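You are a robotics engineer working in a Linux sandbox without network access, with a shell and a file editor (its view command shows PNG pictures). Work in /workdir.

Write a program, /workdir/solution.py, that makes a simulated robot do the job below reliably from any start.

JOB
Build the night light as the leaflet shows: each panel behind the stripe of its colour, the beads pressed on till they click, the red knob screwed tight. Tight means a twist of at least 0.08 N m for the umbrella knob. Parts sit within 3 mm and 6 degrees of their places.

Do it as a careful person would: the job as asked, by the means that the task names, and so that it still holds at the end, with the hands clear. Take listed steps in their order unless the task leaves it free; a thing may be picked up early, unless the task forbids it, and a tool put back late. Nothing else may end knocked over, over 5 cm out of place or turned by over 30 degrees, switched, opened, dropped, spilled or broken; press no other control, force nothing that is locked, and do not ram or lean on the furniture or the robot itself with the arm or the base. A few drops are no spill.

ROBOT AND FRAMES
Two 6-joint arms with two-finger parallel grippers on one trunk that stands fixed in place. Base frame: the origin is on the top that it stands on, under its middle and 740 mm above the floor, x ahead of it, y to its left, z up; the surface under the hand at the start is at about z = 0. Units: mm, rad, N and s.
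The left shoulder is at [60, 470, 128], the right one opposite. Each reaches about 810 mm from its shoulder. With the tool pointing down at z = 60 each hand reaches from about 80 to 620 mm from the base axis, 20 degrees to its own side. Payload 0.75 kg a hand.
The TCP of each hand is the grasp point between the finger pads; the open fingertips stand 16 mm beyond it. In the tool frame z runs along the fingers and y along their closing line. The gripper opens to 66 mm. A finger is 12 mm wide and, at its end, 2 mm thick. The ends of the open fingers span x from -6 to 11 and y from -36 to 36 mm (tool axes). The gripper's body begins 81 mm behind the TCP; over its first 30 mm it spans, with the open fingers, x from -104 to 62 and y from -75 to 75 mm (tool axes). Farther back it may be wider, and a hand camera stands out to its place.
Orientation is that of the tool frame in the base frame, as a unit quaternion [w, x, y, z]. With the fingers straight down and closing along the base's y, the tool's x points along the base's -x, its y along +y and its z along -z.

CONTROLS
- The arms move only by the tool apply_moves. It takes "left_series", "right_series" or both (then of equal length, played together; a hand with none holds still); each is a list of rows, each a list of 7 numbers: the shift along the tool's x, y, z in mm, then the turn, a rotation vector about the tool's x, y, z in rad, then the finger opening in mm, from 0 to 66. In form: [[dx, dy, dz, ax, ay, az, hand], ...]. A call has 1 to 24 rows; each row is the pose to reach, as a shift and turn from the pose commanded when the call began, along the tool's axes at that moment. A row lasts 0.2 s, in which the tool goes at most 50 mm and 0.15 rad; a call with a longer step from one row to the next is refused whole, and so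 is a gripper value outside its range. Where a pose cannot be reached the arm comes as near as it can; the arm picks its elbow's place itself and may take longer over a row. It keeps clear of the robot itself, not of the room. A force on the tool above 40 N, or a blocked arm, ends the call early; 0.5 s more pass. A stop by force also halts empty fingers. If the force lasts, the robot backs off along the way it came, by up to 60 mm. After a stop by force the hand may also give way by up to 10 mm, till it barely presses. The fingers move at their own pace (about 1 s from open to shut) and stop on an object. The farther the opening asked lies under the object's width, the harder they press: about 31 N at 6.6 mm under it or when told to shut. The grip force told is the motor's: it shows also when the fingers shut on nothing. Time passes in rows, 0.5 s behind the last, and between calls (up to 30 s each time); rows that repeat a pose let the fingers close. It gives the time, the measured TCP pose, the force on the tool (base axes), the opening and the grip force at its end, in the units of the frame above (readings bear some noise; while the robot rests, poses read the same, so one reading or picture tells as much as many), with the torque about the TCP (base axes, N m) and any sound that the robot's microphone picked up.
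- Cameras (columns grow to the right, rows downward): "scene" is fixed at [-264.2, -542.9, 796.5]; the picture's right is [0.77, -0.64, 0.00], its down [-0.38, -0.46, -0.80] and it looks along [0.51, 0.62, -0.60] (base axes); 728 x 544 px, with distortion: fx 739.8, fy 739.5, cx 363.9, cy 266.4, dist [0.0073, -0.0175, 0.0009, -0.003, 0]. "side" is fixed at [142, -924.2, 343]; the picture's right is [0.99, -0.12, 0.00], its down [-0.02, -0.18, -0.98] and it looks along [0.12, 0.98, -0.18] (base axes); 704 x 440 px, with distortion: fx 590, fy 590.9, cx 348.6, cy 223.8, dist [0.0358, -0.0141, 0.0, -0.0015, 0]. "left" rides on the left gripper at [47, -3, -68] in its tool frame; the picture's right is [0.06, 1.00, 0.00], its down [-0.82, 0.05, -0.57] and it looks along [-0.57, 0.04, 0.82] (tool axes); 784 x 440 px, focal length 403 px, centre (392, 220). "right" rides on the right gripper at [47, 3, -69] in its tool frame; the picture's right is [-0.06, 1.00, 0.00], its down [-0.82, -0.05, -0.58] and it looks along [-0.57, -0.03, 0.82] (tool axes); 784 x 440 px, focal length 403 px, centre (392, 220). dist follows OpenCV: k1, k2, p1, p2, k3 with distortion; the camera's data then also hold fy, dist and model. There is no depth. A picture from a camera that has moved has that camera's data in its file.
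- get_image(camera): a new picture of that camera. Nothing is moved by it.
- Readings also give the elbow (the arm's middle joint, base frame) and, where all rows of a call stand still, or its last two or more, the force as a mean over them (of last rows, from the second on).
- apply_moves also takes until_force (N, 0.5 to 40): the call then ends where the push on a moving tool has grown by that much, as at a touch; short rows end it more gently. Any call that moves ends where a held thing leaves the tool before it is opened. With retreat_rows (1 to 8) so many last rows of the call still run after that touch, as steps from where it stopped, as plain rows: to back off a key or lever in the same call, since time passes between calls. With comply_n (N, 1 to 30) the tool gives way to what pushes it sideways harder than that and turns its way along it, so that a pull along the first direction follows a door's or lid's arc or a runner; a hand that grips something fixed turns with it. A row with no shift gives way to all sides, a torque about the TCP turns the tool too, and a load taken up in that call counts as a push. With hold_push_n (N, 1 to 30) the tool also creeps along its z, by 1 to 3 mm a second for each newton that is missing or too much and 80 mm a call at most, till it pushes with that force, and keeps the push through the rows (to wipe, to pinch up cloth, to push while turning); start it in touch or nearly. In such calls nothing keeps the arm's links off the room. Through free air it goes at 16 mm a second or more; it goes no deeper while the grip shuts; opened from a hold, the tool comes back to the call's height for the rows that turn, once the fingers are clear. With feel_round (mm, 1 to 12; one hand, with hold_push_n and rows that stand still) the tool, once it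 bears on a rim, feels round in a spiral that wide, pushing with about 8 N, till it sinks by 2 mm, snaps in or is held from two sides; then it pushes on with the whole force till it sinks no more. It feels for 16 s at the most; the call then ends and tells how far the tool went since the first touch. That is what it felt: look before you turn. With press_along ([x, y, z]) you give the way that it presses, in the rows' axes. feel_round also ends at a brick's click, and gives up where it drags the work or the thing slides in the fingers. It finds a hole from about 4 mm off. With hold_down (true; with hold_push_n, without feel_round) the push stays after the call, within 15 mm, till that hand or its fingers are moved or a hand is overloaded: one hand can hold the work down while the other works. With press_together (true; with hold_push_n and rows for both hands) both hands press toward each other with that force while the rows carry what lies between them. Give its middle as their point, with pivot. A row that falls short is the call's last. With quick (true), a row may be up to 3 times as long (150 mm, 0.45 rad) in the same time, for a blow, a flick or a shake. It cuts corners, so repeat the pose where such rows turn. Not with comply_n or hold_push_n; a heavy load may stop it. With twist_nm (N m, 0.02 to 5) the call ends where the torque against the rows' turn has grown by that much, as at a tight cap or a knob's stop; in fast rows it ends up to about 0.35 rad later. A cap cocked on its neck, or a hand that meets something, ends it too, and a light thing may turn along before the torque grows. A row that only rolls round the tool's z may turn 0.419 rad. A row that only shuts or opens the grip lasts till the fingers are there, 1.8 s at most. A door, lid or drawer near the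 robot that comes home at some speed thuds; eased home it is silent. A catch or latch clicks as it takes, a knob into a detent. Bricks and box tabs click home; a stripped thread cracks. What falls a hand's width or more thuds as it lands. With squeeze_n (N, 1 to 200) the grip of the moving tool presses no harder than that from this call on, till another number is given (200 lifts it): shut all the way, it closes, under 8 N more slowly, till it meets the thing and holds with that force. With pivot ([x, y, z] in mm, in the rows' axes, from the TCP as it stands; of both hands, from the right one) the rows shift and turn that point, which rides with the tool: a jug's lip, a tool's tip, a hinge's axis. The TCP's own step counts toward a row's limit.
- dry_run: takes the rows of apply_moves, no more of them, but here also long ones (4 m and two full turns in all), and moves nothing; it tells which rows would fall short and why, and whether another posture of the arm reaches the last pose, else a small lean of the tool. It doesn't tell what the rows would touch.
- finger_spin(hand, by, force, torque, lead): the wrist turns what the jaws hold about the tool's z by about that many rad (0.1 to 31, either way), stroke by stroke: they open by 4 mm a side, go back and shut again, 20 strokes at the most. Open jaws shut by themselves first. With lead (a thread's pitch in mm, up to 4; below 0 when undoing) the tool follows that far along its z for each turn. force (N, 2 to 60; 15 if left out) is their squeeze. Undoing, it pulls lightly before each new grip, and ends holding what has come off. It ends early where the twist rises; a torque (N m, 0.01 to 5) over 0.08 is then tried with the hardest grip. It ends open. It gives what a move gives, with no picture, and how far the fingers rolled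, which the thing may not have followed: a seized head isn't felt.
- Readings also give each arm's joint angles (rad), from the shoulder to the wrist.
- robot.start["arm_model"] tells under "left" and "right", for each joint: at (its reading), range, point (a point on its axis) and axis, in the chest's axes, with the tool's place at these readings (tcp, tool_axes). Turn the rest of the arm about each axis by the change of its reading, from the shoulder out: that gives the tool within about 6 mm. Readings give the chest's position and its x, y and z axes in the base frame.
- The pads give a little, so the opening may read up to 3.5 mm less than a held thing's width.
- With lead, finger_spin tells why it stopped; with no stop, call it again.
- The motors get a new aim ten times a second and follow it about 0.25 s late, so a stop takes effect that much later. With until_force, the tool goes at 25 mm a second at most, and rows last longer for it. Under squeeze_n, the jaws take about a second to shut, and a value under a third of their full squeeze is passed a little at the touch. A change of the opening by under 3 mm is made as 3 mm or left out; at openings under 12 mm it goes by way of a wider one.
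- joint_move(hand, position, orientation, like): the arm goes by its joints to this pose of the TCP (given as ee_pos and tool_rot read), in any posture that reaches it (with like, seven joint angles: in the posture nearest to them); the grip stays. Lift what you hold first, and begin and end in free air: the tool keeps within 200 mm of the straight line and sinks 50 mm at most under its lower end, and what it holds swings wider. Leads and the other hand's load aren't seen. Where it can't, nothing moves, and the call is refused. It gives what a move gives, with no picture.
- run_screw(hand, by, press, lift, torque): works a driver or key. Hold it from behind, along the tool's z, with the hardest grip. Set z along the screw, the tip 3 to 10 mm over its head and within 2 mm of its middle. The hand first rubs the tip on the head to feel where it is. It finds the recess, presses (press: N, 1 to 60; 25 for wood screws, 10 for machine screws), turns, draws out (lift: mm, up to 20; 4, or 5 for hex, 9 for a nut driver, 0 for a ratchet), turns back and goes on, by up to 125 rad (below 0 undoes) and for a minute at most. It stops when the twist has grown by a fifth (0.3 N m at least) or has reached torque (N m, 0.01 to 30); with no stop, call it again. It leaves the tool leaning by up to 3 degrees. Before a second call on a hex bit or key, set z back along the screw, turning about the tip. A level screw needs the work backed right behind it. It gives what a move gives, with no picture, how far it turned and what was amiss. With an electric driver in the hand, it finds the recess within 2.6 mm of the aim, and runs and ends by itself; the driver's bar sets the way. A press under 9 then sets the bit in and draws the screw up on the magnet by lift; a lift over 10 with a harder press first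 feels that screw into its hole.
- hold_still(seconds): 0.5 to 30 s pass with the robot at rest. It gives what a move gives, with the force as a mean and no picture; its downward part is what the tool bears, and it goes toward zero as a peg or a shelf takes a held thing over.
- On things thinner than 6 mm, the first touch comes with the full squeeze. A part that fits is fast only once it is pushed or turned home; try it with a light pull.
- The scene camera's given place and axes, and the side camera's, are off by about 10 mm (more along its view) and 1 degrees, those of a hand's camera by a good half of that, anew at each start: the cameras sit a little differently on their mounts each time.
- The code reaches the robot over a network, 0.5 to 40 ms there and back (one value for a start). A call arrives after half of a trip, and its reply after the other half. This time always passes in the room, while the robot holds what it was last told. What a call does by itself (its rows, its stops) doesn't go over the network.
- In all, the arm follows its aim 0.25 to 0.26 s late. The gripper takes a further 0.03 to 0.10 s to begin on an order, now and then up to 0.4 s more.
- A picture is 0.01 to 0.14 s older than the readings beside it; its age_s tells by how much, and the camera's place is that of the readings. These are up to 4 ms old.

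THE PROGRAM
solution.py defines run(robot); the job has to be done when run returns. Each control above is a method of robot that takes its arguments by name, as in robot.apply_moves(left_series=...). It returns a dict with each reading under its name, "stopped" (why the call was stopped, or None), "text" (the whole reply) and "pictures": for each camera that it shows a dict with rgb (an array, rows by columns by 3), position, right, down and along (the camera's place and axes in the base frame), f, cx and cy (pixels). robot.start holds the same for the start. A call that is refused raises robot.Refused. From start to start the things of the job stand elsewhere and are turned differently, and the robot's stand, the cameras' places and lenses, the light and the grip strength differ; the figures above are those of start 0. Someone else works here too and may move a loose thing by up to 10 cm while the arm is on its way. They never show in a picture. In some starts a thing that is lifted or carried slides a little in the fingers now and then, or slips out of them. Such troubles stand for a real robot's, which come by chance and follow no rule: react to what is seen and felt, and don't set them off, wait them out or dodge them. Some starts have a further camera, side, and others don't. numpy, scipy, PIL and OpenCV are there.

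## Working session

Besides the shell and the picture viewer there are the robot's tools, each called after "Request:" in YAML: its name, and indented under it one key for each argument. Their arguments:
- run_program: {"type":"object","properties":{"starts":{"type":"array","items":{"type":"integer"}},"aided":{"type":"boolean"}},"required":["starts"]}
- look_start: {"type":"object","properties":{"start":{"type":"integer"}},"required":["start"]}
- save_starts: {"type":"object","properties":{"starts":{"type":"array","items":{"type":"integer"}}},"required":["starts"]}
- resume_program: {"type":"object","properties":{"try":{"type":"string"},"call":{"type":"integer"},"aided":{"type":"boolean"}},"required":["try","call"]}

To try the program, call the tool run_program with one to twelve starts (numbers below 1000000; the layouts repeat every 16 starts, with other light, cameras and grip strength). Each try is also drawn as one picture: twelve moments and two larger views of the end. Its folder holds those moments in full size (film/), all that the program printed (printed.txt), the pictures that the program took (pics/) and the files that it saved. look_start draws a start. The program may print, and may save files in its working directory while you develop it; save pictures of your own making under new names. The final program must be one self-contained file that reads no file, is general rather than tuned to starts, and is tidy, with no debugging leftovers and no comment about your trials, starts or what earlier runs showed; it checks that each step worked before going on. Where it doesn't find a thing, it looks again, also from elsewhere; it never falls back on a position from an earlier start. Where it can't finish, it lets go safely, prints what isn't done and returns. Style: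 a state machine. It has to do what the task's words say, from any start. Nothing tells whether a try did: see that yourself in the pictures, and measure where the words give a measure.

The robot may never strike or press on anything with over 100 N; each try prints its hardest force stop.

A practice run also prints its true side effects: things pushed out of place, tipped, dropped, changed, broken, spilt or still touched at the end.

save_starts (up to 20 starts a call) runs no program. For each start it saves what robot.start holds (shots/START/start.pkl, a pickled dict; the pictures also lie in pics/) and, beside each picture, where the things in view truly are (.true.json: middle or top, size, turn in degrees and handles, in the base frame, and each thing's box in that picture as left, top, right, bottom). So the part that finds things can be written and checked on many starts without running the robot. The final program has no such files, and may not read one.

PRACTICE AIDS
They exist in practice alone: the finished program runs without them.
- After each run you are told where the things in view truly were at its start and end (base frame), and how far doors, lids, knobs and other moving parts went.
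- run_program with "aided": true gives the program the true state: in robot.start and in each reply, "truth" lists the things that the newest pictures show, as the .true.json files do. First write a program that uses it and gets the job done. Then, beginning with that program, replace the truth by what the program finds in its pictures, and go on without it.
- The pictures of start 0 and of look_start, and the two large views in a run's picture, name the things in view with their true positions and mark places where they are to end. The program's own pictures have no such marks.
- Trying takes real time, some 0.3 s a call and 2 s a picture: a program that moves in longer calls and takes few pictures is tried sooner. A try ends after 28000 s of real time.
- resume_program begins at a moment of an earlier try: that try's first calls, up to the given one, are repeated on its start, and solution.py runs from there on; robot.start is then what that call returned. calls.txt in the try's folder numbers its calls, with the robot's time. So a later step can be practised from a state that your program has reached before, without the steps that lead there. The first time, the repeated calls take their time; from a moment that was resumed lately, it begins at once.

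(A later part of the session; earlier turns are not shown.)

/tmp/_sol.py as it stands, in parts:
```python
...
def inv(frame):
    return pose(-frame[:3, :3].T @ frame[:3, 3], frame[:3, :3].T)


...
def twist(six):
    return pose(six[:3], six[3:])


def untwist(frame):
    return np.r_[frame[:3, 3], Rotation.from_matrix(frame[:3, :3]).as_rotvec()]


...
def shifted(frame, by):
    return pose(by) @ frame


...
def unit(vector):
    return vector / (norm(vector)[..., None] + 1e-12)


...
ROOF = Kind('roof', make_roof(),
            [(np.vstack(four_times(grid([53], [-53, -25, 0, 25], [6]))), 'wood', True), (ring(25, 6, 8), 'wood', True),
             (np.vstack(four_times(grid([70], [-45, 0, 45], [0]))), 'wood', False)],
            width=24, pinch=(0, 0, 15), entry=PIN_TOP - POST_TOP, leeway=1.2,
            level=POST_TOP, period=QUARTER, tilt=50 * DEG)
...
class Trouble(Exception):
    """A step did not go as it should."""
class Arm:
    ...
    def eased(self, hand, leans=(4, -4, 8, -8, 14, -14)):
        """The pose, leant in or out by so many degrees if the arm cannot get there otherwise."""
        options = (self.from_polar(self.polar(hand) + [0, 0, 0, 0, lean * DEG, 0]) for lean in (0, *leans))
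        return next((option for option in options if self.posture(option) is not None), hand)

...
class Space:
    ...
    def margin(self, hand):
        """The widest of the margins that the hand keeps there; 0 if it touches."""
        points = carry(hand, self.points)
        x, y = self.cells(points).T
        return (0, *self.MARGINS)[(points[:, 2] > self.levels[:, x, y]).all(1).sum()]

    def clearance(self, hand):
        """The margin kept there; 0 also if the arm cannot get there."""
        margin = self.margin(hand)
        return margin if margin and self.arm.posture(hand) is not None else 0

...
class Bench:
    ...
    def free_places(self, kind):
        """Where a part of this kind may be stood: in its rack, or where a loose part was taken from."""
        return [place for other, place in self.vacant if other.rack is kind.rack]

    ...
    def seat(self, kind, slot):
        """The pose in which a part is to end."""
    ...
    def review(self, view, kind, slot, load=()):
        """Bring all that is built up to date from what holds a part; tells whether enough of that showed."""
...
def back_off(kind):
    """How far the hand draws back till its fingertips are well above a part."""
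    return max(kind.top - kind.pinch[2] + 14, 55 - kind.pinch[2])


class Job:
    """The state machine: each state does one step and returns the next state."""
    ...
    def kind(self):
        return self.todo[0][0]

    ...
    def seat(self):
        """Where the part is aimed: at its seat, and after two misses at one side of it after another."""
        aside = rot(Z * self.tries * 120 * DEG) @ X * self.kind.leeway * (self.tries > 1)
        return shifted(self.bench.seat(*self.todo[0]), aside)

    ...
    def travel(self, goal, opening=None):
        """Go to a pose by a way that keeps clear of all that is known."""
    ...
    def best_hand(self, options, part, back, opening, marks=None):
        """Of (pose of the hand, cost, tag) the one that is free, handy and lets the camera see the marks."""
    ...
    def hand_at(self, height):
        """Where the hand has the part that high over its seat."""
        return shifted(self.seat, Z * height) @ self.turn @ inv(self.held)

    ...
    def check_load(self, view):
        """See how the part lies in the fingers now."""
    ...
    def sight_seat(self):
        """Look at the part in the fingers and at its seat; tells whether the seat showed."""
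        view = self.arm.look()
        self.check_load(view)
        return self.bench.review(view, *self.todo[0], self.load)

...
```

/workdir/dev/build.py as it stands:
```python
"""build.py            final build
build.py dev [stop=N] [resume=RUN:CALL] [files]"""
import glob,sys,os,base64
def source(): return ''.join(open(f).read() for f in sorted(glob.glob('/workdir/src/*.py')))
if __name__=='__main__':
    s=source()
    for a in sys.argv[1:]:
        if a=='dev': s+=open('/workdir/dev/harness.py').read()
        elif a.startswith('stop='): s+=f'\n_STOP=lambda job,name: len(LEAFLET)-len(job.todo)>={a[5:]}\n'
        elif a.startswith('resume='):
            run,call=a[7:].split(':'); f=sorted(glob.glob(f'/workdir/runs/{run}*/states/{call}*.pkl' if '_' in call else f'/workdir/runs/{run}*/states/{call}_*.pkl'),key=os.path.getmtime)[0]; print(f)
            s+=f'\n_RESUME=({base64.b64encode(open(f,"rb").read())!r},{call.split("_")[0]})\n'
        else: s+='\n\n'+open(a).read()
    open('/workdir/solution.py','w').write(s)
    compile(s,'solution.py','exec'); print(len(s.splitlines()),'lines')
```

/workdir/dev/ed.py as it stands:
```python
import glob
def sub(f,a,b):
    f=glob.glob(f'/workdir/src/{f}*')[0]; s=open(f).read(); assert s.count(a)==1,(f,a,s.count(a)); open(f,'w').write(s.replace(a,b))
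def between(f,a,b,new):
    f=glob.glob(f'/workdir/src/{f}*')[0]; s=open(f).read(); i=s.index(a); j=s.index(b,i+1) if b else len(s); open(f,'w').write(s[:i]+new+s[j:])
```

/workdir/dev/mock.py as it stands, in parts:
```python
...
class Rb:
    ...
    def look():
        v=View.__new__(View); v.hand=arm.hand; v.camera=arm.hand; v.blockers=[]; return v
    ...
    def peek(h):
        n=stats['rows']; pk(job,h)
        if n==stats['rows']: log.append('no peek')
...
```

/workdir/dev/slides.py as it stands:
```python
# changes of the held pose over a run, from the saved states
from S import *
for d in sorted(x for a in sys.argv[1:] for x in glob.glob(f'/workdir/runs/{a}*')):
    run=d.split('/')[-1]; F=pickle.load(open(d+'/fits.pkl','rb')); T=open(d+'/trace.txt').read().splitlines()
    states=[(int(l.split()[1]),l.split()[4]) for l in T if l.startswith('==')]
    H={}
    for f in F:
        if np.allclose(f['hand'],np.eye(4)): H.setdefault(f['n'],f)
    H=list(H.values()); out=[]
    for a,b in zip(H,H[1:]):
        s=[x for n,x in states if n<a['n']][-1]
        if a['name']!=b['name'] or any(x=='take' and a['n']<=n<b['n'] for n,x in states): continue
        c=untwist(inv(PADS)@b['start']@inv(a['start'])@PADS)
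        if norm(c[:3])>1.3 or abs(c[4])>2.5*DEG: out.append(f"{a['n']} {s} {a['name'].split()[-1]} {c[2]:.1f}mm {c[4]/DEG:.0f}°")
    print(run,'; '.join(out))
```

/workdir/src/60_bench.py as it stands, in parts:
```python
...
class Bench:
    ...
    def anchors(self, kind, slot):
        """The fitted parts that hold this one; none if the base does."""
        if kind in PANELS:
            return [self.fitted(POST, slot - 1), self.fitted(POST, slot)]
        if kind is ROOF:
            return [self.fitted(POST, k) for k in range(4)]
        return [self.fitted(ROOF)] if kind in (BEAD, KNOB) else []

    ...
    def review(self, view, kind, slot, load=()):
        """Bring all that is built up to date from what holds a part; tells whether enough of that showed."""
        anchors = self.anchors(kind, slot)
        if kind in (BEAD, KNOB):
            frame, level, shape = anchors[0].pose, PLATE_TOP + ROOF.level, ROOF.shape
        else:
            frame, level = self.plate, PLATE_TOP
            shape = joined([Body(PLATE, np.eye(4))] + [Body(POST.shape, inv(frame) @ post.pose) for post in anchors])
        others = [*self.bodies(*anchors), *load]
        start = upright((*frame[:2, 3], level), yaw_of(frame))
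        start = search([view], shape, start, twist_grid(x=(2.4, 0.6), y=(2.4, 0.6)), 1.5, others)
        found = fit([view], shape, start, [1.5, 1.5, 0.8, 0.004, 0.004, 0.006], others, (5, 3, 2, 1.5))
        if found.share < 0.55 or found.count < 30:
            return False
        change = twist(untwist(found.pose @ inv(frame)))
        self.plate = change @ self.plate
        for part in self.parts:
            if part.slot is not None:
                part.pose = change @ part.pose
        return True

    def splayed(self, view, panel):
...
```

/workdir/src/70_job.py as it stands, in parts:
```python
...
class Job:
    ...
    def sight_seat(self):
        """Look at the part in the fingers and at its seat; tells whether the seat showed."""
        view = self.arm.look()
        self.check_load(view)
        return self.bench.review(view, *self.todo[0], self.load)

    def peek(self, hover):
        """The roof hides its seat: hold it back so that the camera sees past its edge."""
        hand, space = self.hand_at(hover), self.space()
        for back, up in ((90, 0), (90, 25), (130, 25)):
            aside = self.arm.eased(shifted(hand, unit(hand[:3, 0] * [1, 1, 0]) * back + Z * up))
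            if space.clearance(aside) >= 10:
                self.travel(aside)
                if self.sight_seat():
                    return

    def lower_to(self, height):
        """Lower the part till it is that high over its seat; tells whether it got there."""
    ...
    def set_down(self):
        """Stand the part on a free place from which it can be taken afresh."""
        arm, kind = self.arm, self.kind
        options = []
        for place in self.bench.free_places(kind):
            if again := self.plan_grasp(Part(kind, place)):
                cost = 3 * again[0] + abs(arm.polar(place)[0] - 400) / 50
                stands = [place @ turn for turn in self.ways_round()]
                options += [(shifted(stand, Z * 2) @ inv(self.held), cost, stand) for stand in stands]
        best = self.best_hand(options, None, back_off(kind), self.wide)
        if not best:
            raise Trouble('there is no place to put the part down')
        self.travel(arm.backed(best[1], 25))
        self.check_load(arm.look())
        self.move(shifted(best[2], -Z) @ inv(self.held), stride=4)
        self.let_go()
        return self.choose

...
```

```bash
cd /workdir/dev; export OMP_NUM_THREADS=1 OPENBLAS_NUM_THREADS=1; cat > e1_.py <<'E'
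from ed import *
sub('70','''    def peek(self, hover):
        """The roof hides its seat: hold it back so that the camera sees past its edge."""
        hand, space = self.hand_at(hover), self.space()
        for back, up in ((90, 0), (90, 25), (130, 25)):
            aside = self.arm.eased(shifted(hand, unit(hand[:3, 0] * [1, 1, 0]) * back + Z * up))
            if space.clearance(aside) >= 10:
                self.travel(aside)
                if self.sight_seat():
                    return

''','')
sub('70','''        if kind is ROOF:
            self.peek(hover)
''','')
sub('70','''        """Look at the part in the fingers and at its seat; tells whether the seat showed."""
        view = self.arm.look()
        self.check_load(view)
        return self.bench.review(''','''        """Look at the part in the fingers and at its seat."""
        view = self.arm.look()
        self.check_load(view)
        self.bench.review(''')
sub('60','''        """Bring all that is built up to date from what holds a part; tells whether enough of that showed."""''','''        """Bring all that is built up to date from what holds a part, if enough of that shows."""''')
sub('60','''        if found.share < 0.55 or found.count < 30:
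            return False
        change = twist(untwist(found.pose @ inv(frame)))
        self.plate = change @ self.plate
        for part in self.parts:
            if part.slot is not None:
                part.pose = change @ part.pose
        return True
''','''        if found.share < 0.55 or found.count < 30:
            return
        change = twist(untwist(found.pose @ inv(frame)))
        self.plate = change @ self.plate
        for part in self.parts:
            if part.slot is not None:
                part.pose = change @ part.pose
''')
sub('70','''        arm, kind = self.arm, self.kind
        options = []
        for place in self.bench.free_places(kind):''','''        arm, kind, space = self.arm, self.kind, self.space()
        options = []
        for place in self.bench.free_places(kind):''')
sub('70','''        best = self.best_hand(options, None, back_off(kind), self.wide)
        if not best:
            raise Trouble('there is no place''','''        options = [option for option in options if kind.rack or space.margin(option[0]) >= 6]
        best = self.best_hand(options, None, back_off(kind), self.wide)
        if not best:
            raise Trouble('there is no place''')
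E
python3 e1_.py; rm e1_.py; grep -n "sight_seat()\|\.review(" ../src/*.py; (python3 mock.py 0 5 14:3 > /tmp/m1.txt 2>&1 &  python3 mock.py 8:1 0:2 5:4 > /tmp/m2.txt 2>&1; wait); tail -n 12 /tmp/m1.txt /tmp/m2.txt | cut -c1-200; python3 build.py dev
```

```text
../src/70_job.py:167:        self.bench.review(view, *self.todo[0], self.load)
../src/70_job.py:176:            self.sight_seat()
../src/70_job.py:334:        self.sight_seat()
../src/70_job.py:362:            self.sight_seat()
../src/70_job.py:389:            self.bench.review(view, *self.todo[0])
==> /tmp/m1.txt <==
Traceback (most recent call last):
  File "/workdir/dev/mock.py", line 86, in <module>
    if a!='v': sim(int(a.split(':')[0]),int((a+':0').split(':')[1]),'v' in sys.argv)
               ~~~^^^^^^^^^^^^^^^^^^^^^^^^^^^^^^^^^^^^^^^^^^^^^^^^^^^^^^^^^^^^^^^^^^
  File "/workdir/dev/mock.py", line 56, in sim
    pk=Job.peek
       ^^^^^^^^
AttributeError: type object 'Job' has no attribute 'peek'. Did you mean: 'seek'?

==> /tmp/m2.txt <==
Traceback (most recent call last):
  File "/workdir/dev/mock.py", line 86, in <module>
    if a!='v': sim(int(a.split(':')[0]),int((a+':0').split(':')[1]),'v' in sys.argv)
               ~~~^^^^^^^^^^^^^^^^^^^^^^^^^^^^^^^^^^^^^^^^^^^^^^^^^^^^^^^^^^^^^^^^^^
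  File "/workdir/dev/mock.py", line 56, in sim
    pk=Job.peek
       ^^^^^^^^
AttributeError: type object 'Job' has no attribute 'peek'. Did you mean: 'seek'?
2046 lines
```

```bash
cd /workdir/dev; cat mock.py
```

```text
# kinematic dry run of the state machine: mock.py layout[:seed] ...
from S import *
import S, traceback
start=pickle.load(open('/workdir/shots/0/start.pkl','rb'))
class Rb:
    class Refused(Exception): pass
Rb.start=start
def world(st,seed):
    T=truth(st); by=lambda n:[t for t in T if t['name']==n]
    dy=50*(st%16==2); plate=upright((300,185+dy,18))
    P={POST:[upright((x,315+dy,16)) for x in (222,274,326,378)]}
    for k,x in zip(PANELS,(321,237,279,363)): P[k]=[upright((x,410+dy,3),QUARTER)]
    rng=np.random.default_rng(seed+100*st)
    for k,n in ((LIGHT,'battery light'),(ROOF,'roof plate'),(BEAD,'cap bead'),(KNOB,'umbrella knob')):
        P[k]=[upright((*t['centre'][:2],0),rng.uniform(0,6.3)) for t in by(n)]
    if seed:
        for k in (LIGHT,ROOF,BEAD,KNOB):
            for i,p in enumerate(P[k]):
                for _ in range(200):
                    a=rng.uniform(0,6.3); q=shifted(p,rng.uniform(30,100)*np.array([np.cos(a),np.sin(a),0])); x,y=q[:2,3]; r=k.radius+12
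                    ok=all(norm(o[:2,3]-q[:2,3])>r+kk.radius for kk in (LIGHT,ROOF,BEAD,KNOB) for o in P[kk] if o is not p)
                    ok&=max(abs(x-300),abs(y-185-dy))>73+r and not(196-r<x<404+r and 289-r<y-dy<460+r) and norm(q[:2,3])>55+r and norm(q[:2,3]-[60,470])>105+r and x>40 and y>-150+r and x<520-r
                    if ok: P[k][i]=q; break
    return plate,P
def sim(st,seed,verbose=False):
    plate,P=world(st,seed); job=Job(Rb); arm=job.arm; b=job.bench=Bench(plate,arm.shoulder); log=[]; stats=dict(rows=0,tight=0)
    for p in b.parts:
        if not P[p.kind]: p.pose=upright((120,150+40*len(log),0)); log.append('nobead')
        else: p.pose=P[p.kind].pop()
        p.level=p.kind.rest; p.true=p.pose
        if p.kind.rack: b.fixtures.append(Body(p.kind.rack,p.pose))
    def play(commands):
        stats['rows']+=len(commands); arm.command=commands[-1]
    def follow(*paths,opening=None,push=0):
        arm.opening=arm.opening if opening is None else opening
        for path in paths:
            for h in path:
                a=arm.calibration.angles(h,arm.angles)
                if a is None: raise Trouble('a move leads out of reach')
                if (a<arm.chain.limits[0]).any() or (a>arm.chain.limits[1]).any(): log.append(f'limit {job.kind.name} {a}')
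                stats['rows']+=len(arm.rows_to(arm.hand,h)); arm.angles=a
        arm.gap=arm.opening if job.held is None else job.kind.width-1
        if push>10: arm.sounds.append('snap')
    def jump(goal):
        a=arm.posture(goal)
        if a is None: raise Trouble('a pose is out of reach')
        if np.abs(a-arm.angles).max()>.1 and job.todo and job.kind is not KNOB: log.append(f'jump {np.abs(a-arm.angles).max():.2f}')
        arm.angles=a
    def grip(o): arm.opening=o; arm.gap=o or job.kind.width-1
    def look():
        v=View.__new__(View); v.hand=arm.hand; v.camera=arm.hand; v.blockers=[]; return v
    def spin(t,q): arm.reply={'fingers rolled':6.28*3}; return job.tries>1
    arm.follow,arm.jump,arm.grip,arm.look,arm.spin=follow,jump,grip,look,spin
    arm.angles=arm.posture(lookouts(arm)[1])
    S.locate=lambda v,k,g,*a,**kw:Fit(shifted(g,-Z*2.8*("rise" in kw)),1,100,None); S.locate_over=lambda v,k,g,o:Fit(g,1,100,None); S.locate_held=lambda v,s,h,o:Fit(h,1,100,None)
    pk=Job.peek
    def peek(h):
        n=stats['rows']; pk(job,h)
        if n==stats['rows']: log.append('no peek')
    job.peek=peek
    b.review=lambda *a:True; b.refit=lambda *a:1; b.follow=lambda v:None
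    def discover(views,kind,near=None):
        for p in b.waiting(kind):
            if p.pose is None: p.pose=p.true
    b.discover=discover
    S.print=lambda *a:log.append(' '.join(map(str,a))+(f' @{job.part.true[:2,3].round()}' if job.part else ''))
    route=Space.route
    def route2(s,goal):
        t=time.time(); w=route(s,goal); t=time.time()-t
        if w is None: log.append(f'noway from {(arm.polar(arm.hand)*[1,1/DEG,1,1/DEG,1/DEG,1/DEG]).round()} m{s.margin(arm.hand)} to {(arm.polar(goal)*[1,1/DEG,1,1/DEG,1/DEG,1/DEG]).round()} m{s.margin(goal)} {arm.posture(goal)}')
        if w:
            m=[s.margin(h) for h in w]
            if verbose: print('   route',job.todo and job.kind.name,len(w),f'{t:.2f}s','maxz',round(max(h[2,3] for h in w)),''.join('0136AG'[(0,1,3,6,10,16).index(x)] for x in m))
            if min(m)<3: log.append(f'tight {job.todo and job.kind.name} {"".join("0136AG"[(0,1,3,6,10,16).index(x)] for x in m)}')
        return w
    Space.route=route2; state=job.choose; t=time.time()
    try:
        while state:
            if verbose: print(state.__name__,job.todo and job.kind.name,arm.polar(arm.hand)*[1,1/DEG,1,1/DEG,1/DEG,1/DEG])
            if state.__name__=='set_down': log.append('set_down '+job.kind.name)
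            state=job.step(state)
    except Exception: traceback.print_exc()
    Space.route=route
    print(st,seed,'rows',stats['rows'],f'{time.time()-t:.0f}s',[l for l in log if 'built' not in l],flush=True)
for a in sys.argv[1:]:
    if a!='v': sim(int(a.split(':')[0]),int((a+':0').split(':')[1]),'v' in sys.argv)
```

```bash
cd /workdir/dev; export OMP_NUM_THREADS=1 OPENBLAS_NUM_THREADS=1; python3 - <<'E'
s=open('mock.py').read()
a=s.index('    pk=Job.peek'); b=s.index('    b.review=lambda')
s=s[:a]+s[b:]
s=s.replace('b.review=lambda *a:True;','b.review=lambda *a:True; b.splayed=lambda *a:False;')
s=s.replace('and x>40 and y>-150+r and x<520-r','and x>20 and (x<520-r or y<40-r)')
s=s.replace('rng.uniform(30,100)','rng.uniform(70,100)')
open('mock.py','w').write(s)
E
(timeout 560 python3 mock.py 0 14 5:1 5:2 5:3 5:4 0:1 0:2 0:3 0:4 7:1 7:2 > /tmp/m1.txt 2>&1 &  timeout 560 python3 mock.py 8:1 8:2 8:3 8:4 8:5 9:1 9:2 14:1 14:2 1:1 10:1 10:2 > /tmp/m2.txt 2>&1; wait); cat /tmp/m1.txt /tmp/m2.txt | cut -c1-330
```

```text
0 0 rows 930 42s ['set_down knob']
14 0 rows 937 42s ['set_down knob']
5 1 rows 964 47s ['set_down knob']
5 2 rows 946 42s ['set_down knob']
5 3 rows 926 42s ['set_down knob']
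5 4 rows 920 36s []
0 1 rows 964 49s ['set_down knob']
0 2 rows 950 43s ['set_down knob']
0 3 rows 943 46s ['set_down knob']
0 4 rows 982 47s ['set_down knob']
7 1 rows 905 38s []
7 2 rows 961 41s ['set_down knob']
8 1 rows 906 38s []
8 2 rows 928 38s []
8 3 rows 964 51s ['set_down knob']
8 4 rows 943 50s ['set_down knob']
8 5 rows 910 43s []
9 1 rows 954 42s ['set_down knob']
9 2 rows 939 37s []
14 1 rows 912 40s []
14 2 rows 981 45s ['set_down knob']
1 1 rows 932 39s ['nobead', 'set_down knob']
10 1 rows 986 44s ['set_down knob']
10 2 rows 931 41s []
```

```bash
cd /workdir/dev; python3 build.py dev; cp -r ../src ../keep/src_028; df -h /workdir | tail -1; du -sh ../runs
```

```text
2046 lines
/dev/vda        252G   12G   70G  15% /
9.9G	../runs
```

Request:
run_program:
  starts: [73,74,75,76,77,78,79,80,81,82,83,84]

```text
start 73: the program ran to its end; ended at 740 s after 530 calls; force stops 0; side effects: none; picture: runs/028_start73/film.png
truly, at the start (base frame, mm): battery light middle [232.0, 54.0, 21.0], turned -83.0 degrees; corner post middle [222.0, 315.0, 64.0], turned -90.0 degrees; corner post middle [274.0, 315.0, 64.0], turned -90.0 degrees; corner post middle [326.0, 315.0, 64.0], turned -90.0 degrees; corner post middle [378.0, 315.0, 64.0], turned -90.0 degrees; side panel middle [321.0, 410.0, 48.0], turned -90.0 degrees; side panel middle [237.0, 410.0, 48.0], turned -90.0 degrees; side panel middle [363.0, 410.0, 48.0], turned -90.0 degrees; side panel middle [279.0, 410.0, 48.0], turned -90.0 degrees; roof plate middle [376.0, -70.0, 15.0], turned 37.0 degrees; cap bead middle [110.0, 193.0, 9.0], turned 155.0 degrees; cap bead middle [167.0, 225.0, 9.0], turned -86.0 degrees; cap bead middle [198.0, 262.0, 9.0],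 turned -104.0 degrees; cap bead middle [185.0, 110.0, 9.0], turned -64.0 degrees; umbrella knob middle [141.0, 42.0, 18.0], turned -126.0 degrees; paint case middle [310.0, -445.0, 26.0], turned -90.0 degrees
truly, at the end (base frame, mm): battery light middle [299.0, 185.0, 26.0], turned -53.0 degrees; corner post middle [343.0, 226.0, 66.0], turned -91.0 degrees; corner post middle [259.0, 228.0, 66.0], turned -91.0 degrees; corner post middle [257.0, 144.0, 66.0], turned -91.0 degrees; corner post middle [341.0, 142.0, 66.0], turned -91.0 degrees; side panel middle [342.0, 184.0, 63.0], turned 88.0 degrees; side panel middle [299.0, 143.0, 63.0], turned -2.0 degrees; side panel middle [258.0, 186.0, 63.0], turned -92.0 degrees; roof plate middle [301.0, 185.0, 123.0], turned 89.0 degrees; cap bead middle [343.0, 226.0, 123.0], turned -176.0 degrees; cap bead middle [259.0, 228.0, 123.0], turned -12.0 degrees; cap bead middle [341.0, 142.0, 123.0], turned -73.0 degrees; cap bead middle [257.0, 144.0, 123.0], turned -21.0 degrees; umbrella knob middle [301.0, 185.0, 147.0], turned -107.0 degrees; paint case middle [310.0, -445.0, 26.0], turned -90.0 degrees; leaflet middle [619.0, -465.0, 133.0], turned -90.0 degrees
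The night light is built.
left 0 calls 530 sim 739.5 real 1132

start 74: the program ran to its end; ended at 845 s after 553 calls; force stops 0; side effects: none; picture: runs/028_start74/film.png
truly, at the start (base frame, mm): battery light middle [124.0, 168.0, 21.0], turned -108.0 degrees; corner post middle [222.0, 315.0, 64.0], turned -90.0 degrees; corner post middle [274.0, 315.0, 64.0], turned -90.0 degrees; corner post middle [326.0, 315.0, 64.0], turned -90.0 degrees; corner post middle [378.0, 315.0, 64.0], turned -90.0 degrees; side panel middle [321.0, 410.0, 48.0], turned -90.0 degrees; side panel middle [237.0, 410.0, 48.0], turned -90.0 degrees; side panel middle [363.0, 410.0, 48.0], turned -90.0 degrees; side panel middle [279.0, 410.0, 48.0], turned -90.0 degrees; roof plate middle [360.0, -44.0, 15.0], turned -160.0 degrees; cap bead middle [115.0, 260.0, 9.0], turned -126.0 degrees; cap bead middle [173.0, 252.0, 9.0], turned -101.0 degrees; cap bead middle [137.0, 222.0, 9.0], turned 76.0 degrees; cap bead middle [170.0, 90.0, 9.0], turned -79.0 degrees; umbrella knob middle [211.0, -13.0, 18.0], turned -95.0 degrees; paint case middle [310.0, -445.0, 26.0], turned -90.0 degrees
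truly, at the end (base frame, mm): battery light middle [301.0, 186.0, 26.0], turned -80.0 degrees; corner post middle [343.0, 227.0, 66.0], turned -90.0 degrees; corner post middle [259.0, 227.0, 66.0], turned -90.0 degrees; corner post middle [259.0, 144.0, 66.0], turned -89.0 degrees; corner post middle [343.0, 143.0, 66.0], turned -90.0 degrees; side panel middle [343.0, 185.0, 63.0], turned 89.0 degrees; side panel middle [302.0, 144.0, 63.0], turned -1.0 degrees; side panel middle [259.0, 185.0, 63.0], turned -91.0 degrees; roof plate middle [302.0, 185.0, 123.0], turned 180.0 degrees; cap bead middle [343.0, 227.0, 123.0], turned -77.0 degrees; cap bead middle [343.0, 143.0, 123.0], turned -10.0 degrees; cap bead middle [259.0, 227.0, 123.0], turned 107.0 degrees; cap bead middle [259.0, 144.0, 123.0], turned -35.0 degrees; umbrella knob middle [302.0, 185.0, 147.0], turned -59.0 degrees; paint case middle [310.0, -445.0, 26.0], turned -90.0 degrees; leaflet middle [619.0, -465.0, 133.0], turned -90.0 degrees
The night light is built.
left 0 calls 553 sim 845.1 real 1201

start 75: the program ran to its end; ended at 815 s after 555 calls; force stops 0; side effects: none; picture: runs/028_start75/film.png
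truly, at the start (base frame, mm): battery light middle [137.0, 110.0, 21.0], turned -60.0 degrees; corner post middle [222.0, 315.0, 64.0], turned -90.0 degrees; corner post middle [274.0, 315.0, 64.0], turned -90.0 degrees; corner post middle [326.0, 315.0, 64.0], turned -90.0 degrees; corner post middle [378.0, 315.0, 64.0], turned -90.0 degrees; side panel middle [321.0, 410.0, 48.0], turned -90.0 degrees; side panel middle [237.0, 410.0, 48.0], turned -90.0 degrees; side panel middle [363.0, 410.0, 48.0], turned -90.0 degrees; side panel middle [279.0, 410.0, 48.0], turned -90.0 degrees; roof plate middle [345.0, -11.0, 15.0], turned -16.0 degrees; cap bead middle [156.0, 245.0, 9.0], turned -54.0 degrees; cap bead middle [196.0, 246.0, 9.0], turned -70.0 degrees; cap bead middle [153.0, 181.0, 9.0], turned 96.0 degrees; cap bead middle [208.0, 81.0, 9.0], turned -88.0 degrees; umbrella knob middle [226.0, 28.0, 18.0], turned -80.0 degrees; paint case middle [310.0, -445.0, 26.0], turned -90.0 degrees
truly, at the end (base frame, mm): battery light middle [301.0, 184.0, 26.0], turned -15.0 degrees; corner post middle [343.0, 226.0, 66.0], turned -90.0 degrees; corner post middle [259.0, 227.0, 66.0], turned -90.0 degrees; corner post middle [258.0, 143.0, 66.0], turned -90.0 degrees; corner post middle [342.0, 142.0, 66.0], turned -91.0 degrees; side panel middle [343.0, 184.0, 63.0], turned 89.0 degrees; side panel middle [300.0, 142.0, 63.0], turned -1.0 degrees; side panel middle [258.0, 185.0, 63.0], turned -91.0 degrees; roof plate middle [301.0, 184.0, 123.0], turned 0.0 degrees; cap bead middle [259.0, 227.0, 123.0], turned -40.0 degrees; cap bead middle [342.0, 142.0, 123.0], turned -71.0 degrees; cap bead middle [343.0, 226.0, 123.0], turned 126.0 degrees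; cap bead middle [258.0, 143.0, 123.0], turned -73.0 degrees; umbrella knob middle [301.0, 184.0, 147.0], turned -60.0 degrees; paint case middle [310.0, -445.0, 26.0], turned -90.0 degrees; leaflet middle [619.0, -465.0, 133.0], turned -90.0 degrees
The night light is built.
left 0 calls 555 sim 815.5 real 1187

start 76: the program ran to its end; ended at 782 s after 573 calls; force stops 0; side effects: none; picture: runs/028_start76/film.png
truly, at the start (base frame, mm): battery light middle [130.0, 139.0, 21.0], turned -65.0 degrees; corner post middle [222.0, 315.0, 64.0], turned -90.0 degrees; corner post middle [274.0, 315.0, 64.0], turned -90.0 degrees; corner post middle [326.0, 315.0, 64.0], turned -90.0 degrees; corner post middle [378.0, 315.0, 64.0], turned -90.0 degrees; side panel middle [321.0, 410.0, 48.0], turned -90.0 degrees; side panel middle [237.0, 410.0, 48.0], turned -90.0 degrees; side panel middle [363.0, 410.0, 48.0], turned -90.0 degrees; side panel middle [279.0, 410.0, 48.0], turned -90.0 degrees; roof plate middle [348.0, -31.0, 15.0], turned -23.0 degrees; cap bead middle [124.0, 215.0, 9.0], turned -75.0 degrees; cap bead middle [197.0, 207.0, 9.0], turned -105.0 degrees; cap bead middle [189.0, 73.0, 9.0], turned -101.0 degrees; cap bead middle [217.0, 25.0, 9.0], turned -102.0 degrees; umbrella knob middle [155.0, -12.0, 18.0], turned -116.0 degrees; night light base middle [300.0, 185.0, 9.0], turned -90.0 degrees
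truly, at the end (base frame, mm): battery light middle [300.0, 185.0, 26.0], turned -35.0 degrees; corner post middle [343.0, 226.0, 66.0], turned -91.0 degrees; corner post middle [259.0, 228.0, 66.0], turned -90.0 degrees; corner post middle [257.0, 144.0, 66.0], turned -91.0 degrees; corner post middle [341.0, 142.0, 66.0], turned -91.0 degrees; side panel middle [342.0, 184.0, 63.0], turned 88.0 degrees; side panel middle [302.0, 227.0, 63.0], turned 178.0 degrees; side panel middle [300.0, 143.0, 63.0], turned 178.0 degrees; side panel middle [258.0, 186.0, 63.0], turned -92.0 degrees; roof plate middle [300.0, 185.0, 123.0], turned -2.0 degrees; cap bead middle [343.0, 226.0, 123.0], turned -47.0 degrees; cap bead middle [341.0, 142.0, 123.0], turned -106.0 degrees; cap bead middle [259.0, 228.0, 123.0], turned -56.0 degrees; cap bead middle [257.0, 144.0, 123.0], turned -81.0 degrees; umbrella knob middle [300.0, 185.0, 147.0], turned -93.0 degrees; paint case middle [310.0, -445.0, 26.0], turned -90.0 degrees
green panel, bring: the part has shifted in the fingers
bead, take: the part is not between the fingers
The night light is built.
left 0 calls 573 sim 782.1 real 1162

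start 77: the program ran to its end; ended at 725 s after 512 calls; force stops 0; side effects: none; picture: runs/028_start77/film.png
truly, at the start (base frame, mm): battery light middle [118.0, 90.0, 21.0], turned -102.0 degrees; corner post middle [222.0, 315.0, 64.0], turned -90.0 degrees; corner post middle [274.0, 315.0, 64.0], turned -90.0 degrees; corner post middle [326.0, 315.0, 64.0], turned -90.0 degrees; corner post middle [378.0, 315.0, 64.0], turned -90.0 degrees; side panel middle [321.0, 410.0, 48.0], turned -90.0 degrees; side panel middle [237.0, 410.0, 48.0], turned -90.0 degrees; side panel middle [363.0, 410.0, 48.0], turned -90.0 degrees; side panel middle [279.0, 410.0, 48.0], turned -90.0 degrees; roof plate middle [334.0, 5.0, 15.0], turned -107.0 degrees; cap bead middle [110.0, 261.0, 9.0], turned 42.0 degrees; cap bead middle [180.0, 282.0, 9.0], turned 27.0 degrees; cap bead middle [156.0, 209.0, 9.0], turned -70.0 degrees; cap bead middle [195.0, 229.0, 9.0], turned -119.0 degrees; umbrella knob middle [199.0, 49.0, 18.0], turned -153.0 degrees; paint case middle [310.0, -445.0, 26.0], turned -90.0 degrees
truly, at the end (base frame, mm): corner post middle [343.0, 226.0, 66.0], turned -91.0 degrees; corner post middle [259.0, 228.0, 66.0], turned -91.0 degrees; corner post middle [257.0, 144.0, 66.0], turned 179.0 degrees; corner post middle [341.0, 142.0, 66.0], turned -91.0 degrees; side panel middle [342.0, 183.0, 63.0], turned 88.0 degrees; side panel middle [301.0, 227.0, 63.0], turned -2.0 degrees; side panel middle [299.0, 143.0, 63.0], turned -2.0 degrees; side panel middle [258.0, 185.0, 63.0], turned -92.0 degrees; roof plate middle [300.0, 185.0, 123.0], turned -92.0 degrees; cap bead middle [343.0, 226.0, 123.0],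 turned 67.0 degrees; cap bead middle [257.0, 144.0, 123.0], turned 101.0 degrees; cap bead middle [259.0, 228.0, 123.0], turned -38.0 degrees; cap bead middle [341.0, 142.0, 123.0], turned -104.0 degrees; umbrella knob middle [300.0, 185.0, 147.0], turned -138.0 degrees; paint case middle [310.0, -445.0, 26.0], turned -90.0 degrees; night light base middle [300.0, 185.0, 9.0], turned -91.0 degrees
The night light is built.
left 0 calls 512 sim 725.2 real 1099

start 78: the program ran to its end; ended at 760 s after 548 calls; force stops 0; side effects: none; picture: runs/028_start78/film.png
truly, at the start (base frame, mm): battery light middle [164.0, 52.0, 21.0], turned 84.0 degrees; corner post middle [222.0, 315.0, 64.0], turned -90.0 degrees; corner post middle [274.0, 315.0, 64.0], turned -90.0 degrees; corner post middle [326.0, 315.0, 64.0], turned -90.0 degrees; corner post middle [378.0, 315.0, 64.0], turned -90.0 degrees; side panel middle [321.0, 410.0, 48.0], turned -90.0 degrees; side panel middle [237.0, 410.0, 48.0], turned -90.0 degrees; side panel middle [363.0, 410.0, 48.0], turned -90.0 degrees; side panel middle [279.0, 410.0, 48.0], turned -90.0 degrees; roof plate middle [337.0, -57.0, 15.0], turned -115.0 degrees; cap bead middle [133.0, 271.0, 9.0], turned -143.0 degrees; cap bead middle [178.0, 335.0, 9.0], turned -163.0 degrees; cap bead middle [189.0, 254.0, 9.0], turned -42.0 degrees; cap bead middle [263.0, 66.0, 9.0], turned -108.0 degrees; umbrella knob middle [101.0, 82.0, 18.0], turned 8.0 degrees; paint case middle [310.0, -445.0, 26.0], turned -90.0 degrees
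truly, at the end (base frame, mm): battery light middle [301.0, 185.0, 26.0], turned 112.0 degrees; corner post middle [343.0, 226.0, 66.0], turned -91.0 degrees; corner post middle [259.0, 228.0, 66.0], turned -91.0 degrees; corner post middle [257.0, 144.0, 66.0], turned -91.0 degrees; corner post middle [341.0, 142.0, 66.0], turned -89.0 degrees; side panel middle [342.0, 184.0, 63.0], turned -91.0 degrees; side panel middle [301.0, 227.0, 63.0], turned -1.0 degrees; side panel middle [298.0, 143.0, 63.0], turned -2.0 degrees; side panel middle [258.0, 186.0, 63.0], turned -91.0 degrees; roof plate middle [300.0, 185.0, 123.0], turned -91.0 degrees; cap bead middle [343.0, 226.0, 123.0], turned -113.0 degrees; cap bead middle [259.0, 228.0, 123.0], turned -179.0 degrees; cap bead middle [341.0, 142.0, 123.0], turned 33.0 degrees; cap bead middle [257.0, 144.0, 123.0], turned -110.0 degrees; umbrella knob middle [300.0, 185.0, 147.0], turned 75.0 degrees; paint case middle [310.0, -445.0, 26.0], turned -90.0 degrees
The night light is built.
left 0 calls 548 sim 759.6 real 1140

start 79: the program ran to its end; ended at 1066 s after 698 calls; force stops 0; side effects: none; picture: runs/028_start79/film.png
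truly, at the start (base frame, mm): battery light middle [131.0, 175.0, 21.0], turned -53.0 degrees; corner post middle [222.0, 315.0, 64.0], turned -90.0 degrees; corner post middle [274.0, 315.0, 64.0], turned -90.0 degrees; corner post middle [326.0, 315.0, 64.0], turned -90.0 degrees; corner post middle [378.0, 315.0, 64.0], turned -90.0 degrees; side panel middle [321.0, 410.0, 48.0], turned -90.0 degrees; side panel middle [237.0, 410.0, 48.0], turned -90.0 degrees; side panel middle [363.0, 410.0, 48.0], turned -90.0 degrees; side panel middle [279.0, 410.0, 48.0], turned -90.0 degrees; roof plate middle [365.0, -27.0, 15.0], turned 67.0 degrees; cap bead middle [158.0, 304.0, 9.0], turned -77.0 degrees; cap bead middle [186.0, 249.0, 9.0], turned -109.0 degrees; cap bead middle [202.0, 165.0, 9.0], turned -96.0 degrees; cap bead middle [263.0, 81.0, 9.0], turned 7.0 degrees; umbrella knob middle [193.0, 65.0, 18.0], turned 151.0 degrees; paint case middle [310.0, -445.0, 26.0], turned -90.0 degrees
truly, at the end (base frame, mm): battery light middle [300.0, 186.0, 26.0], turned -25.0 degrees; corner post middle [343.0, 226.0, 66.0], turned -91.0 degrees; corner post middle [259.0, 228.0, 66.0], turned -91.0 degrees; corner post middle [257.0, 144.0, 66.0], turned -91.0 degrees; corner post middle [341.0, 142.0, 66.0], turned -91.0 degrees; side panel middle [342.0, 184.0, 63.0], turned -92.0 degrees; side panel middle [301.0, 227.0, 63.0], turned -2.0 degrees; side panel middle [299.0, 143.0, 63.0], turned -2.0 degrees; side panel middle [258.0, 186.0, 63.0], turned -92.0 degrees; roof plate middle [300.0, 185.0, 123.0], turned 88.0 degrees; cap bead middle [343.0, 226.0, 123.0], turned -47.0 degrees; cap bead middle [259.0, 228.0, 123.0], turned -35.0 degrees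; cap bead middle [341.0, 142.0, 123.0], turned -97.0 degrees; cap bead middle [257.0, 144.0, 123.0], turned 21.0 degrees; umbrella knob middle [300.0, 185.0, 147.0], turned 178.0 degrees; paint case middle [310.0, -445.0, 26.0], turned -90.0 degrees
The night light is built.
left 0 calls 698 sim 1066.2 real 1422

start 80: the program ran to its end; ended at 880 s after 593 calls; force stops 0; side effects: none; picture: runs/028_start80/film.png
truly, at the start (base frame, mm): battery light middle [147.0, 48.0, 21.0], turned -29.0 degrees; corner post middle [222.0, 315.0, 64.0], turned -90.0 degrees; corner post middle [274.0, 315.0, 64.0], turned -90.0 degrees; corner post middle [326.0, 315.0, 64.0], turned -90.0 degrees; corner post middle [378.0, 315.0, 64.0], turned -90.0 degrees; side panel middle [321.0, 410.0, 48.0], turned -90.0 degrees; side panel middle [237.0, 410.0, 48.0], turned -90.0 degrees; side panel middle [363.0, 410.0, 48.0], turned -90.0 degrees; side panel middle [279.0, 410.0, 48.0], turned -90.0 degrees; roof plate middle [434.0, -50.0, 15.0], turned 43.0 degrees; cap bead middle [99.0, 237.0, 9.0], turned -3.0 degrees; cap bead middle [157.0, 247.0, 9.0], turned -117.0 degrees; cap bead middle [152.0, 171.0, 9.0], turned -55.0 degrees; cap bead middle [269.0, 21.0, 9.0], turned -111.0 degrees; umbrella knob middle [258.0, -86.0, 18.0], turned -98.0 degrees; paint case middle [310.0, -445.0, 26.0], turned -90.0 degrees
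truly, at the end (base frame, mm): battery light middle [300.0, 185.0, 26.0], turned 2.0 degrees; corner post middle [343.0, 226.0, 66.0], turned -90.0 degrees; corner post middle [259.0, 227.0, 66.0], turned -90.0 degrees; corner post middle [258.0, 143.0, 66.0], turned -91.0 degrees; corner post middle [342.0, 142.0, 66.0], turned -91.0 degrees; side panel middle [342.0, 183.0, 63.0], turned -91.0 degrees; side panel middle [302.0, 227.0, 63.0], turned 179.0 degrees; side panel middle [300.0, 142.0, 63.0], turned 0.0 degrees; side panel middle [258.0, 185.0, 63.0], turned -91.0 degrees; roof plate middle [301.0, 184.0, 123.0], turned 0.0 degrees; cap bead middle [342.0, 142.0, 123.0], turned -104.0 degrees; cap bead middle [258.0, 143.0, 123.0], turned -40.0 degrees; cap bead middle [259.0, 227.0, 123.0], turned -97.0 degrees; umbrella knob middle [301.0, 184.0, 147.0], turned -76.0 degrees; paint case middle [310.0, -445.0, 26.0], turned -90.0 degrees; leaflet middle [619.0, -465.0, 133.0], turned -90.0 degrees
blue panel, take: the part has shifted in the fingers
The night light is built.
left 0 calls 593 sim 880.0 real 1265

start 81: the program ran to its end; ended at 806 s after 532 calls; force stops 0; side effects: none; picture: runs/028_start81/film.png
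truly, at the start (base frame, mm): battery light middle [105.0, 133.0, 21.0], turned 27.0 degrees; corner post middle [222.0, 315.0, 64.0], turned -90.0 degrees; corner post middle [274.0, 315.0, 64.0], turned -90.0 degrees; corner post middle [326.0, 315.0, 64.0], turned -90.0 degrees; corner post middle [378.0, 315.0, 64.0], turned -90.0 degrees; side panel middle [321.0, 410.0, 48.0], turned -90.0 degrees; side panel middle [237.0, 410.0, 48.0], turned -90.0 degrees; side panel middle [363.0, 410.0, 48.0], turned -90.0 degrees; side panel middle [279.0, 410.0, 48.0], turned -90.0 degrees; roof plate middle [386.0, -17.0, 15.0], turned 90.0 degrees; cap bead middle [155.0, 296.0, 9.0], turned -121.0 degrees; cap bead middle [178.0, 250.0, 9.0], turned 36.0 degrees; cap bead middle [182.0, 87.0, 9.0], turned -100.0 degrees; cap bead middle [165.0, 202.0, 9.0], turned 27.0 degrees; umbrella knob middle [161.0, -38.0, 18.0], turned -102.0 degrees; paint case middle [310.0, -445.0, 26.0], turned -90.0 degrees
truly, at the end (base frame, mm): battery light middle [300.0, 185.0, 26.0], turned 70.0 degrees; corner post middle [343.0, 227.0, 66.0], turned -90.0 degrees; corner post middle [259.0, 228.0, 66.0], turned -91.0 degrees; corner post middle [257.0, 144.0, 66.0], turned -89.0 degrees; corner post middle [341.0, 142.0, 66.0], turned -90.0 degrees; side panel middle [342.0, 185.0, 63.0], turned 89.0 degrees; side panel middle [300.0, 228.0, 63.0], turned -1.0 degrees; side panel middle [299.0, 143.0, 63.0], turned -1.0 degrees; side panel middle [258.0, 186.0, 63.0], turned -91.0 degrees; roof plate middle [299.0, 185.0, 123.0], turned 89.0 degrees; cap bead middle [343.0, 227.0, 123.0], turned -92.0 degrees; cap bead middle [341.0, 142.0, 123.0], turned 171.0 degrees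; cap bead middle [259.0, 228.0, 123.0], turned -71.0 degrees; cap bead middle [257.0, 143.0, 123.0], turned 84.0 degrees; umbrella knob middle [299.0, 185.0, 147.0], turned -61.0 degrees; paint case middle [310.0, -445.0, 26.0], turned -90.0 degrees
pink panel, take: the part has shifted in the fingers
The night light is built.
left 0 calls 532 sim 806.4 real 1190

start 82: the program ran to its end; ended at 1034 s after 674 calls; force stops 0; side effects: none; picture: runs/028_start82/film.png
truly, at the start (base frame, mm): battery light middle [209.0, 111.0, 21.0], turned 148.0 degrees; corner post middle [222.0, 365.0, 64.0], turned -90.0 degrees; corner post middle [274.0, 365.0, 64.0], turned -90.0 degrees; corner post middle [326.0, 365.0, 64.0], turned -90.0 degrees; corner post middle [378.0, 365.0, 64.0], turned -90.0 degrees; side panel middle [321.0, 460.0, 48.0], turned -90.0 degrees; side panel middle [237.0, 460.0, 48.0], turned -90.0 degrees; side panel middle [363.0, 460.0, 48.0], turned -90.0 degrees; side panel middle [279.0, 460.0, 48.0], turned -90.0 degrees; roof plate middle [350.0, 13.0, 15.0], turned 24.0 degrees; cap bead middle [127.0, 343.0, 9.0], turned 121.0 degrees; cap bead middle [196.0, 266.0, 9.0], turned -102.0 degrees; cap bead middle [145.0, 197.0, 9.0], turned -96.0 degrees; cap bead middle [140.0, 259.0, 9.0], turned 72.0 degrees; umbrella knob middle [136.0, 40.0, 18.0], turned -103.0 degrees; long divider middle [300.0, -138.0, 14.0], turned 0.0 degrees
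truly, at the end (base frame, mm): battery light middle [302.0, 234.0, 26.0], turned 179.0 degrees; corner post middle [343.0, 276.0, 66.0], turned -90.0 degrees; corner post middle [259.0, 276.0, 66.0], turned -90.0 degrees; corner post middle [259.0, 192.0, 66.0], turned -90.0 degrees; corner post middle [343.0, 192.0, 66.0], turned -90.0 degrees; side panel middle [343.0, 233.0, 63.0], turned 90.0 degrees; side panel middle [301.0, 276.0, 63.0], turned 0.0 degrees; side panel middle [302.0, 192.0, 63.0], turned 0.0 degrees; side panel middle [259.0, 233.0, 63.0], turned -90.0 degrees; roof plate middle [301.0, 234.0, 123.0], turned 90.0 degrees; cap bead middle [259.0, 192.0, 123.0], turned 137.0 degrees; cap bead middle [343.0, 192.0, 123.0], turned -87.0 degrees; cap bead middle [343.0, 276.0, 123.0], turned -51.0 degrees; cap bead middle [259.0, 276.0, 123.0], turned 103.0 degrees; umbrella knob middle [301.0, 234.0, 147.0], turned -120.0 degrees; night light base middle [301.0, 234.0, 9.0], turned -90.0 degrees
yellow panel, inspect: the part does not sit right
The night light is built.
left 0 calls 674 sim 1034.5 real 1381

start 83: the program ran to its end; ended at 844 s after 529 calls; force stops 0; side effects: none; picture: runs/028_start83/film.png
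truly, at the start (base frame, mm): battery light middle [137.0, 156.0, 21.0], turned -86.0 degrees; corner post middle [222.0, 315.0, 64.0], turned -90.0 degrees; corner post middle [274.0, 315.0, 64.0], turned -90.0 degrees; corner post middle [326.0, 315.0, 64.0], turned -90.0 degrees; corner post middle [378.0, 315.0, 64.0], turned -90.0 degrees; side panel middle [321.0, 410.0, 48.0], turned -90.0 degrees; side panel middle [237.0, 410.0, 48.0], turned -90.0 degrees; side panel middle [363.0, 410.0, 48.0], turned -90.0 degrees; side panel middle [279.0, 410.0, 48.0], turned -90.0 degrees; roof plate middle [360.0, -39.0, 15.0], turned -38.0 degrees; cap bead middle [138.0, 293.0, 9.0], turned 159.0 degrees; cap bead middle [176.0, 253.0, 9.0], turned -82.0 degrees; cap bead middle [183.0, 148.0, 9.0], turned -63.0 degrees; cap bead middle [184.0, 105.0, 9.0], turned -95.0 degrees; umbrella knob middle [223.0, 37.0, 18.0], turned -109.0 degrees; paint case middle [310.0, -445.0, 26.0], turned -90.0 degrees
truly, at the end (base frame, mm): battery light middle [300.0, 185.0, 26.0], turned -57.0 degrees; corner post middle [343.0, 226.0, 66.0], turned -91.0 degrees; corner post middle [259.0, 228.0, 66.0], turned -91.0 degrees; corner post middle [257.0, 144.0, 66.0], turned -91.0 degrees; corner post middle [341.0, 142.0, 66.0], turned -91.0 degrees; side panel middle [342.0, 184.0, 63.0], turned 88.0 degrees; side panel middle [300.0, 227.0, 63.0], turned 178.0 degrees; side panel middle [299.0, 143.0, 63.0], turned -2.0 degrees; side panel middle [258.0, 185.0, 63.0], turned -92.0 degrees; roof plate middle [300.0, 185.0, 123.0], turned -2.0 degrees; cap bead middle [343.0, 226.0, 123.0], turned -172.0 degrees; cap bead middle [259.0, 228.0, 123.0], turned 8.0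 degrees; cap bead middle [341.0, 142.0, 123.0], turned -3.0 degrees; cap bead middle [257.0, 144.0, 123.0], turned -82.0 degrees; umbrella knob middle [300.0, 185.0, 147.0], turned -92.0 degrees; paint case middle [310.0, -445.0, 26.0], turned -90.0 degrees
The night light is built.
left 0 calls 529 sim 843.8 real 1213

start 84: the program ran to its end; ended at 792 s after 537 calls; force stops 0; side effects: none; picture: runs/028_start84/film.png
truly, at the start (base frame, mm): battery light middle [107.0, 82.0, 21.0], turned -42.0 degrees; corner post middle [222.0, 315.0, 64.0], turned -90.0 degrees; corner post middle [274.0, 315.0, 64.0], turned -90.0 degrees; corner post middle [326.0, 315.0, 64.0], turned -90.0 degrees; corner post middle [378.0, 315.0, 64.0], turned -90.0 degrees; side panel middle [321.0, 410.0, 48.0], turned -90.0 degrees; side panel middle [237.0, 410.0, 48.0], turned -90.0 degrees; side panel middle [363.0, 410.0, 48.0], turned -90.0 degrees; side panel middle [279.0, 410.0, 48.0], turned -90.0 degrees; roof plate middle [355.0, -53.0, 15.0], turned -103.0 degrees; cap bead middle [162.0, 251.0, 9.0], turned -113.0 degrees; cap bead middle [152.0, 144.0, 9.0], turned 88.0 degrees; cap bead middle [293.0, 78.0, 9.0], turned -87.0 degrees; cap bead middle [177.0, 61.0, 9.0], turned -84.0 degrees; umbrella knob middle [208.0, 6.0, 18.0], turned -100.0 degrees; paint case middle [310.0, -445.0, 26.0], turned -90.0 degrees
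truly, at the end (base frame, mm): battery light middle [300.0, 186.0, 26.0], turned -59.0 degrees; corner post middle [343.0, 226.0, 66.0], turned -91.0 degrees; corner post middle [259.0, 228.0, 66.0], turned -91.0 degrees; corner post middle [257.0, 144.0, 66.0], turned -91.0 degrees; corner post middle [341.0, 142.0, 66.0], turned -89.0 degrees; side panel middle [342.0, 184.0, 63.0], turned 88.0 degrees; side panel middle [298.0, 143.0, 63.0], turned -2.0 degrees; side panel middle [258.0, 186.0, 63.0], turned -92.0 degrees; roof plate middle [299.0, 185.0, 123.0], turned -91.0 degrees; cap bead middle [257.0, 144.0, 123.0], turned -39.0 degrees; cap bead middle [343.0, 226.0, 123.0], turned 117.0 degrees; cap bead middle [341.0, 142.0, 123.0], turned -85.0 degrees; cap bead middle [259.0, 228.0, 123.0], turned -70.0 degrees; umbrella knob middle [299.0, 185.0, 147.0], turned -76.0 degrees; paint case middle [310.0, -445.0, 26.0], turned -90.0 degrees; leaflet middle [619.0, -465.0, 133.0], turned -90.0 degrees
The night light is built.
left 0 calls 537 sim 791.6 real 1139
```

```bash
cd /workdir/dev; export OMP_NUM_THREADS=1 OPENBLAS_NUM_THREADS=1; cat sum.sh; sh sum.sh 028 | cut -c1-250; python3 slides.py 028 | cut -c1-300; grep -B12 -A3 "does not sit" ../runs/028_start82/trace.txt | grep -v locate_held | cut -c1-170
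```

```text
#!/bin/bash
for r in /workdir/runs/$1*; do echo $(basename $r) $(grep -E "^== " $r/trace.txt | awk '{if(p=="approach"&&$5!="take"||p=="insert"&&$5=="line_up"||$5=="seek"||$5=="set_down"||p=="press"&&$5=="inspect")printf "%s:%s:%s>%s ",$2,$6,p,$5; if($5=="screw")n++; p=$5}END{print "spins",n}'); done
028_start73 spins 3
028_start74 430:bead:approach>choose spins 4
028_start75 spins 4
028_start76 134:post:insert>line_up spins 3
028_start77 spins 3
028_start78 503:knob:bring>set_down spins 3
028_start79 187:blue:approach>choose 187:blue:choose>seek 193:blue:approach>choose 193:blue:choose>seek 199:blue:approach>choose 199:blue:choose>seek 205:blue:approach>choose 205:blue:choose>seek 211:blue:approach>choose 211:blue:choose>seek 217:blue
028_start80 534:knob:bring>set_down 563:knob:insert>line_up spins 4
028_start81 spins 4
028_start82 305:yellow:insert>line_up 332:yellow:insert>line_up 443:roof:approach>choose 443:roof:choose>seek spins 5
028_start83 spins 4
028_start84 spins 4
028_start73 
028_start74 
028_start75 279 line_up panel 1.4mm 0°
028_start76 113 bring post 2.4mm -0°; 131 insert post -1.0mm 4°; 261 bring panel 5.1mm 9°; 264 recover panel -1.6mm 2°
028_start77 
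028_start78 
028_start79 
028_start80 197 take panel 3.2mm 14°
028_start81 188 bring panel 1.4mm 3°; 259 bring panel 0.0mm 3°; 296 take panel 7.2mm 2°
028_start82 370 take panel 1.7mm 2°; 415 bring panel 2.0mm 3°
028_start83 207 insert panel 1.7mm 1°
028_start84 129 bring post 2.0mm -0°; 255 take panel -1.9mm -1°
    fit#353 review other v1 s0.41 n401 [-0.01  0.32 -0.62  0.09  0.12 -0.01]
  move#354 let_go x1 to [253.7 219.9  96.4] err [-0.21  1.22  0.07 -0.14  0.03  0.06] F [-2.5  3.6 -1.1] gap 2.9 off [1.04 1.5  1.83]
  move#356 let_go x3 to [253.4 225.2 129.4] err [-0.74 -0.37  0.32  0.02 -0.03 -0.15] F [-0.3 -1.8 -4.1] gap 22.9
== 356 t=358 real=613 inspect yellow panel 2
    fit#357 review other v1 s0.43 n562 [-0.1  -0.2  -0.01  0.11  0.17 -0.05]
    fit#357 locate_over yellow panel v1 s0.69 n86 [-0.25 -0.04  0.14  0.01 -0.01 -0.08]
    fit#357 locate_over yellow panel v1 s0.89 n66 [ 0.23  0.12 -0.34  0.06 -0.29  0.04]
    fit#357 splayed post v1 s0.84 n249 [-0.14  1.49  0.5   1.04  0.05  0.18]
    fit#357 splayed post v1 s0.74 n82 [ 0.04  0.01  0.77 -0.28 -0.04  0.25]
  >> yellow panel, inspect: the part does not sit right
== 357 t=358 real=615 recover yellow panel 2
  move#358 get_clear x3 to [252.6 226.7 154.9] err [-0.31 -0.12 -0.07  0.04  0.03  0.  ] F [ 0.5 -0.4 -3.6] gap 22.9
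== 358 t=360 real=616 choose yellow panel 2
```

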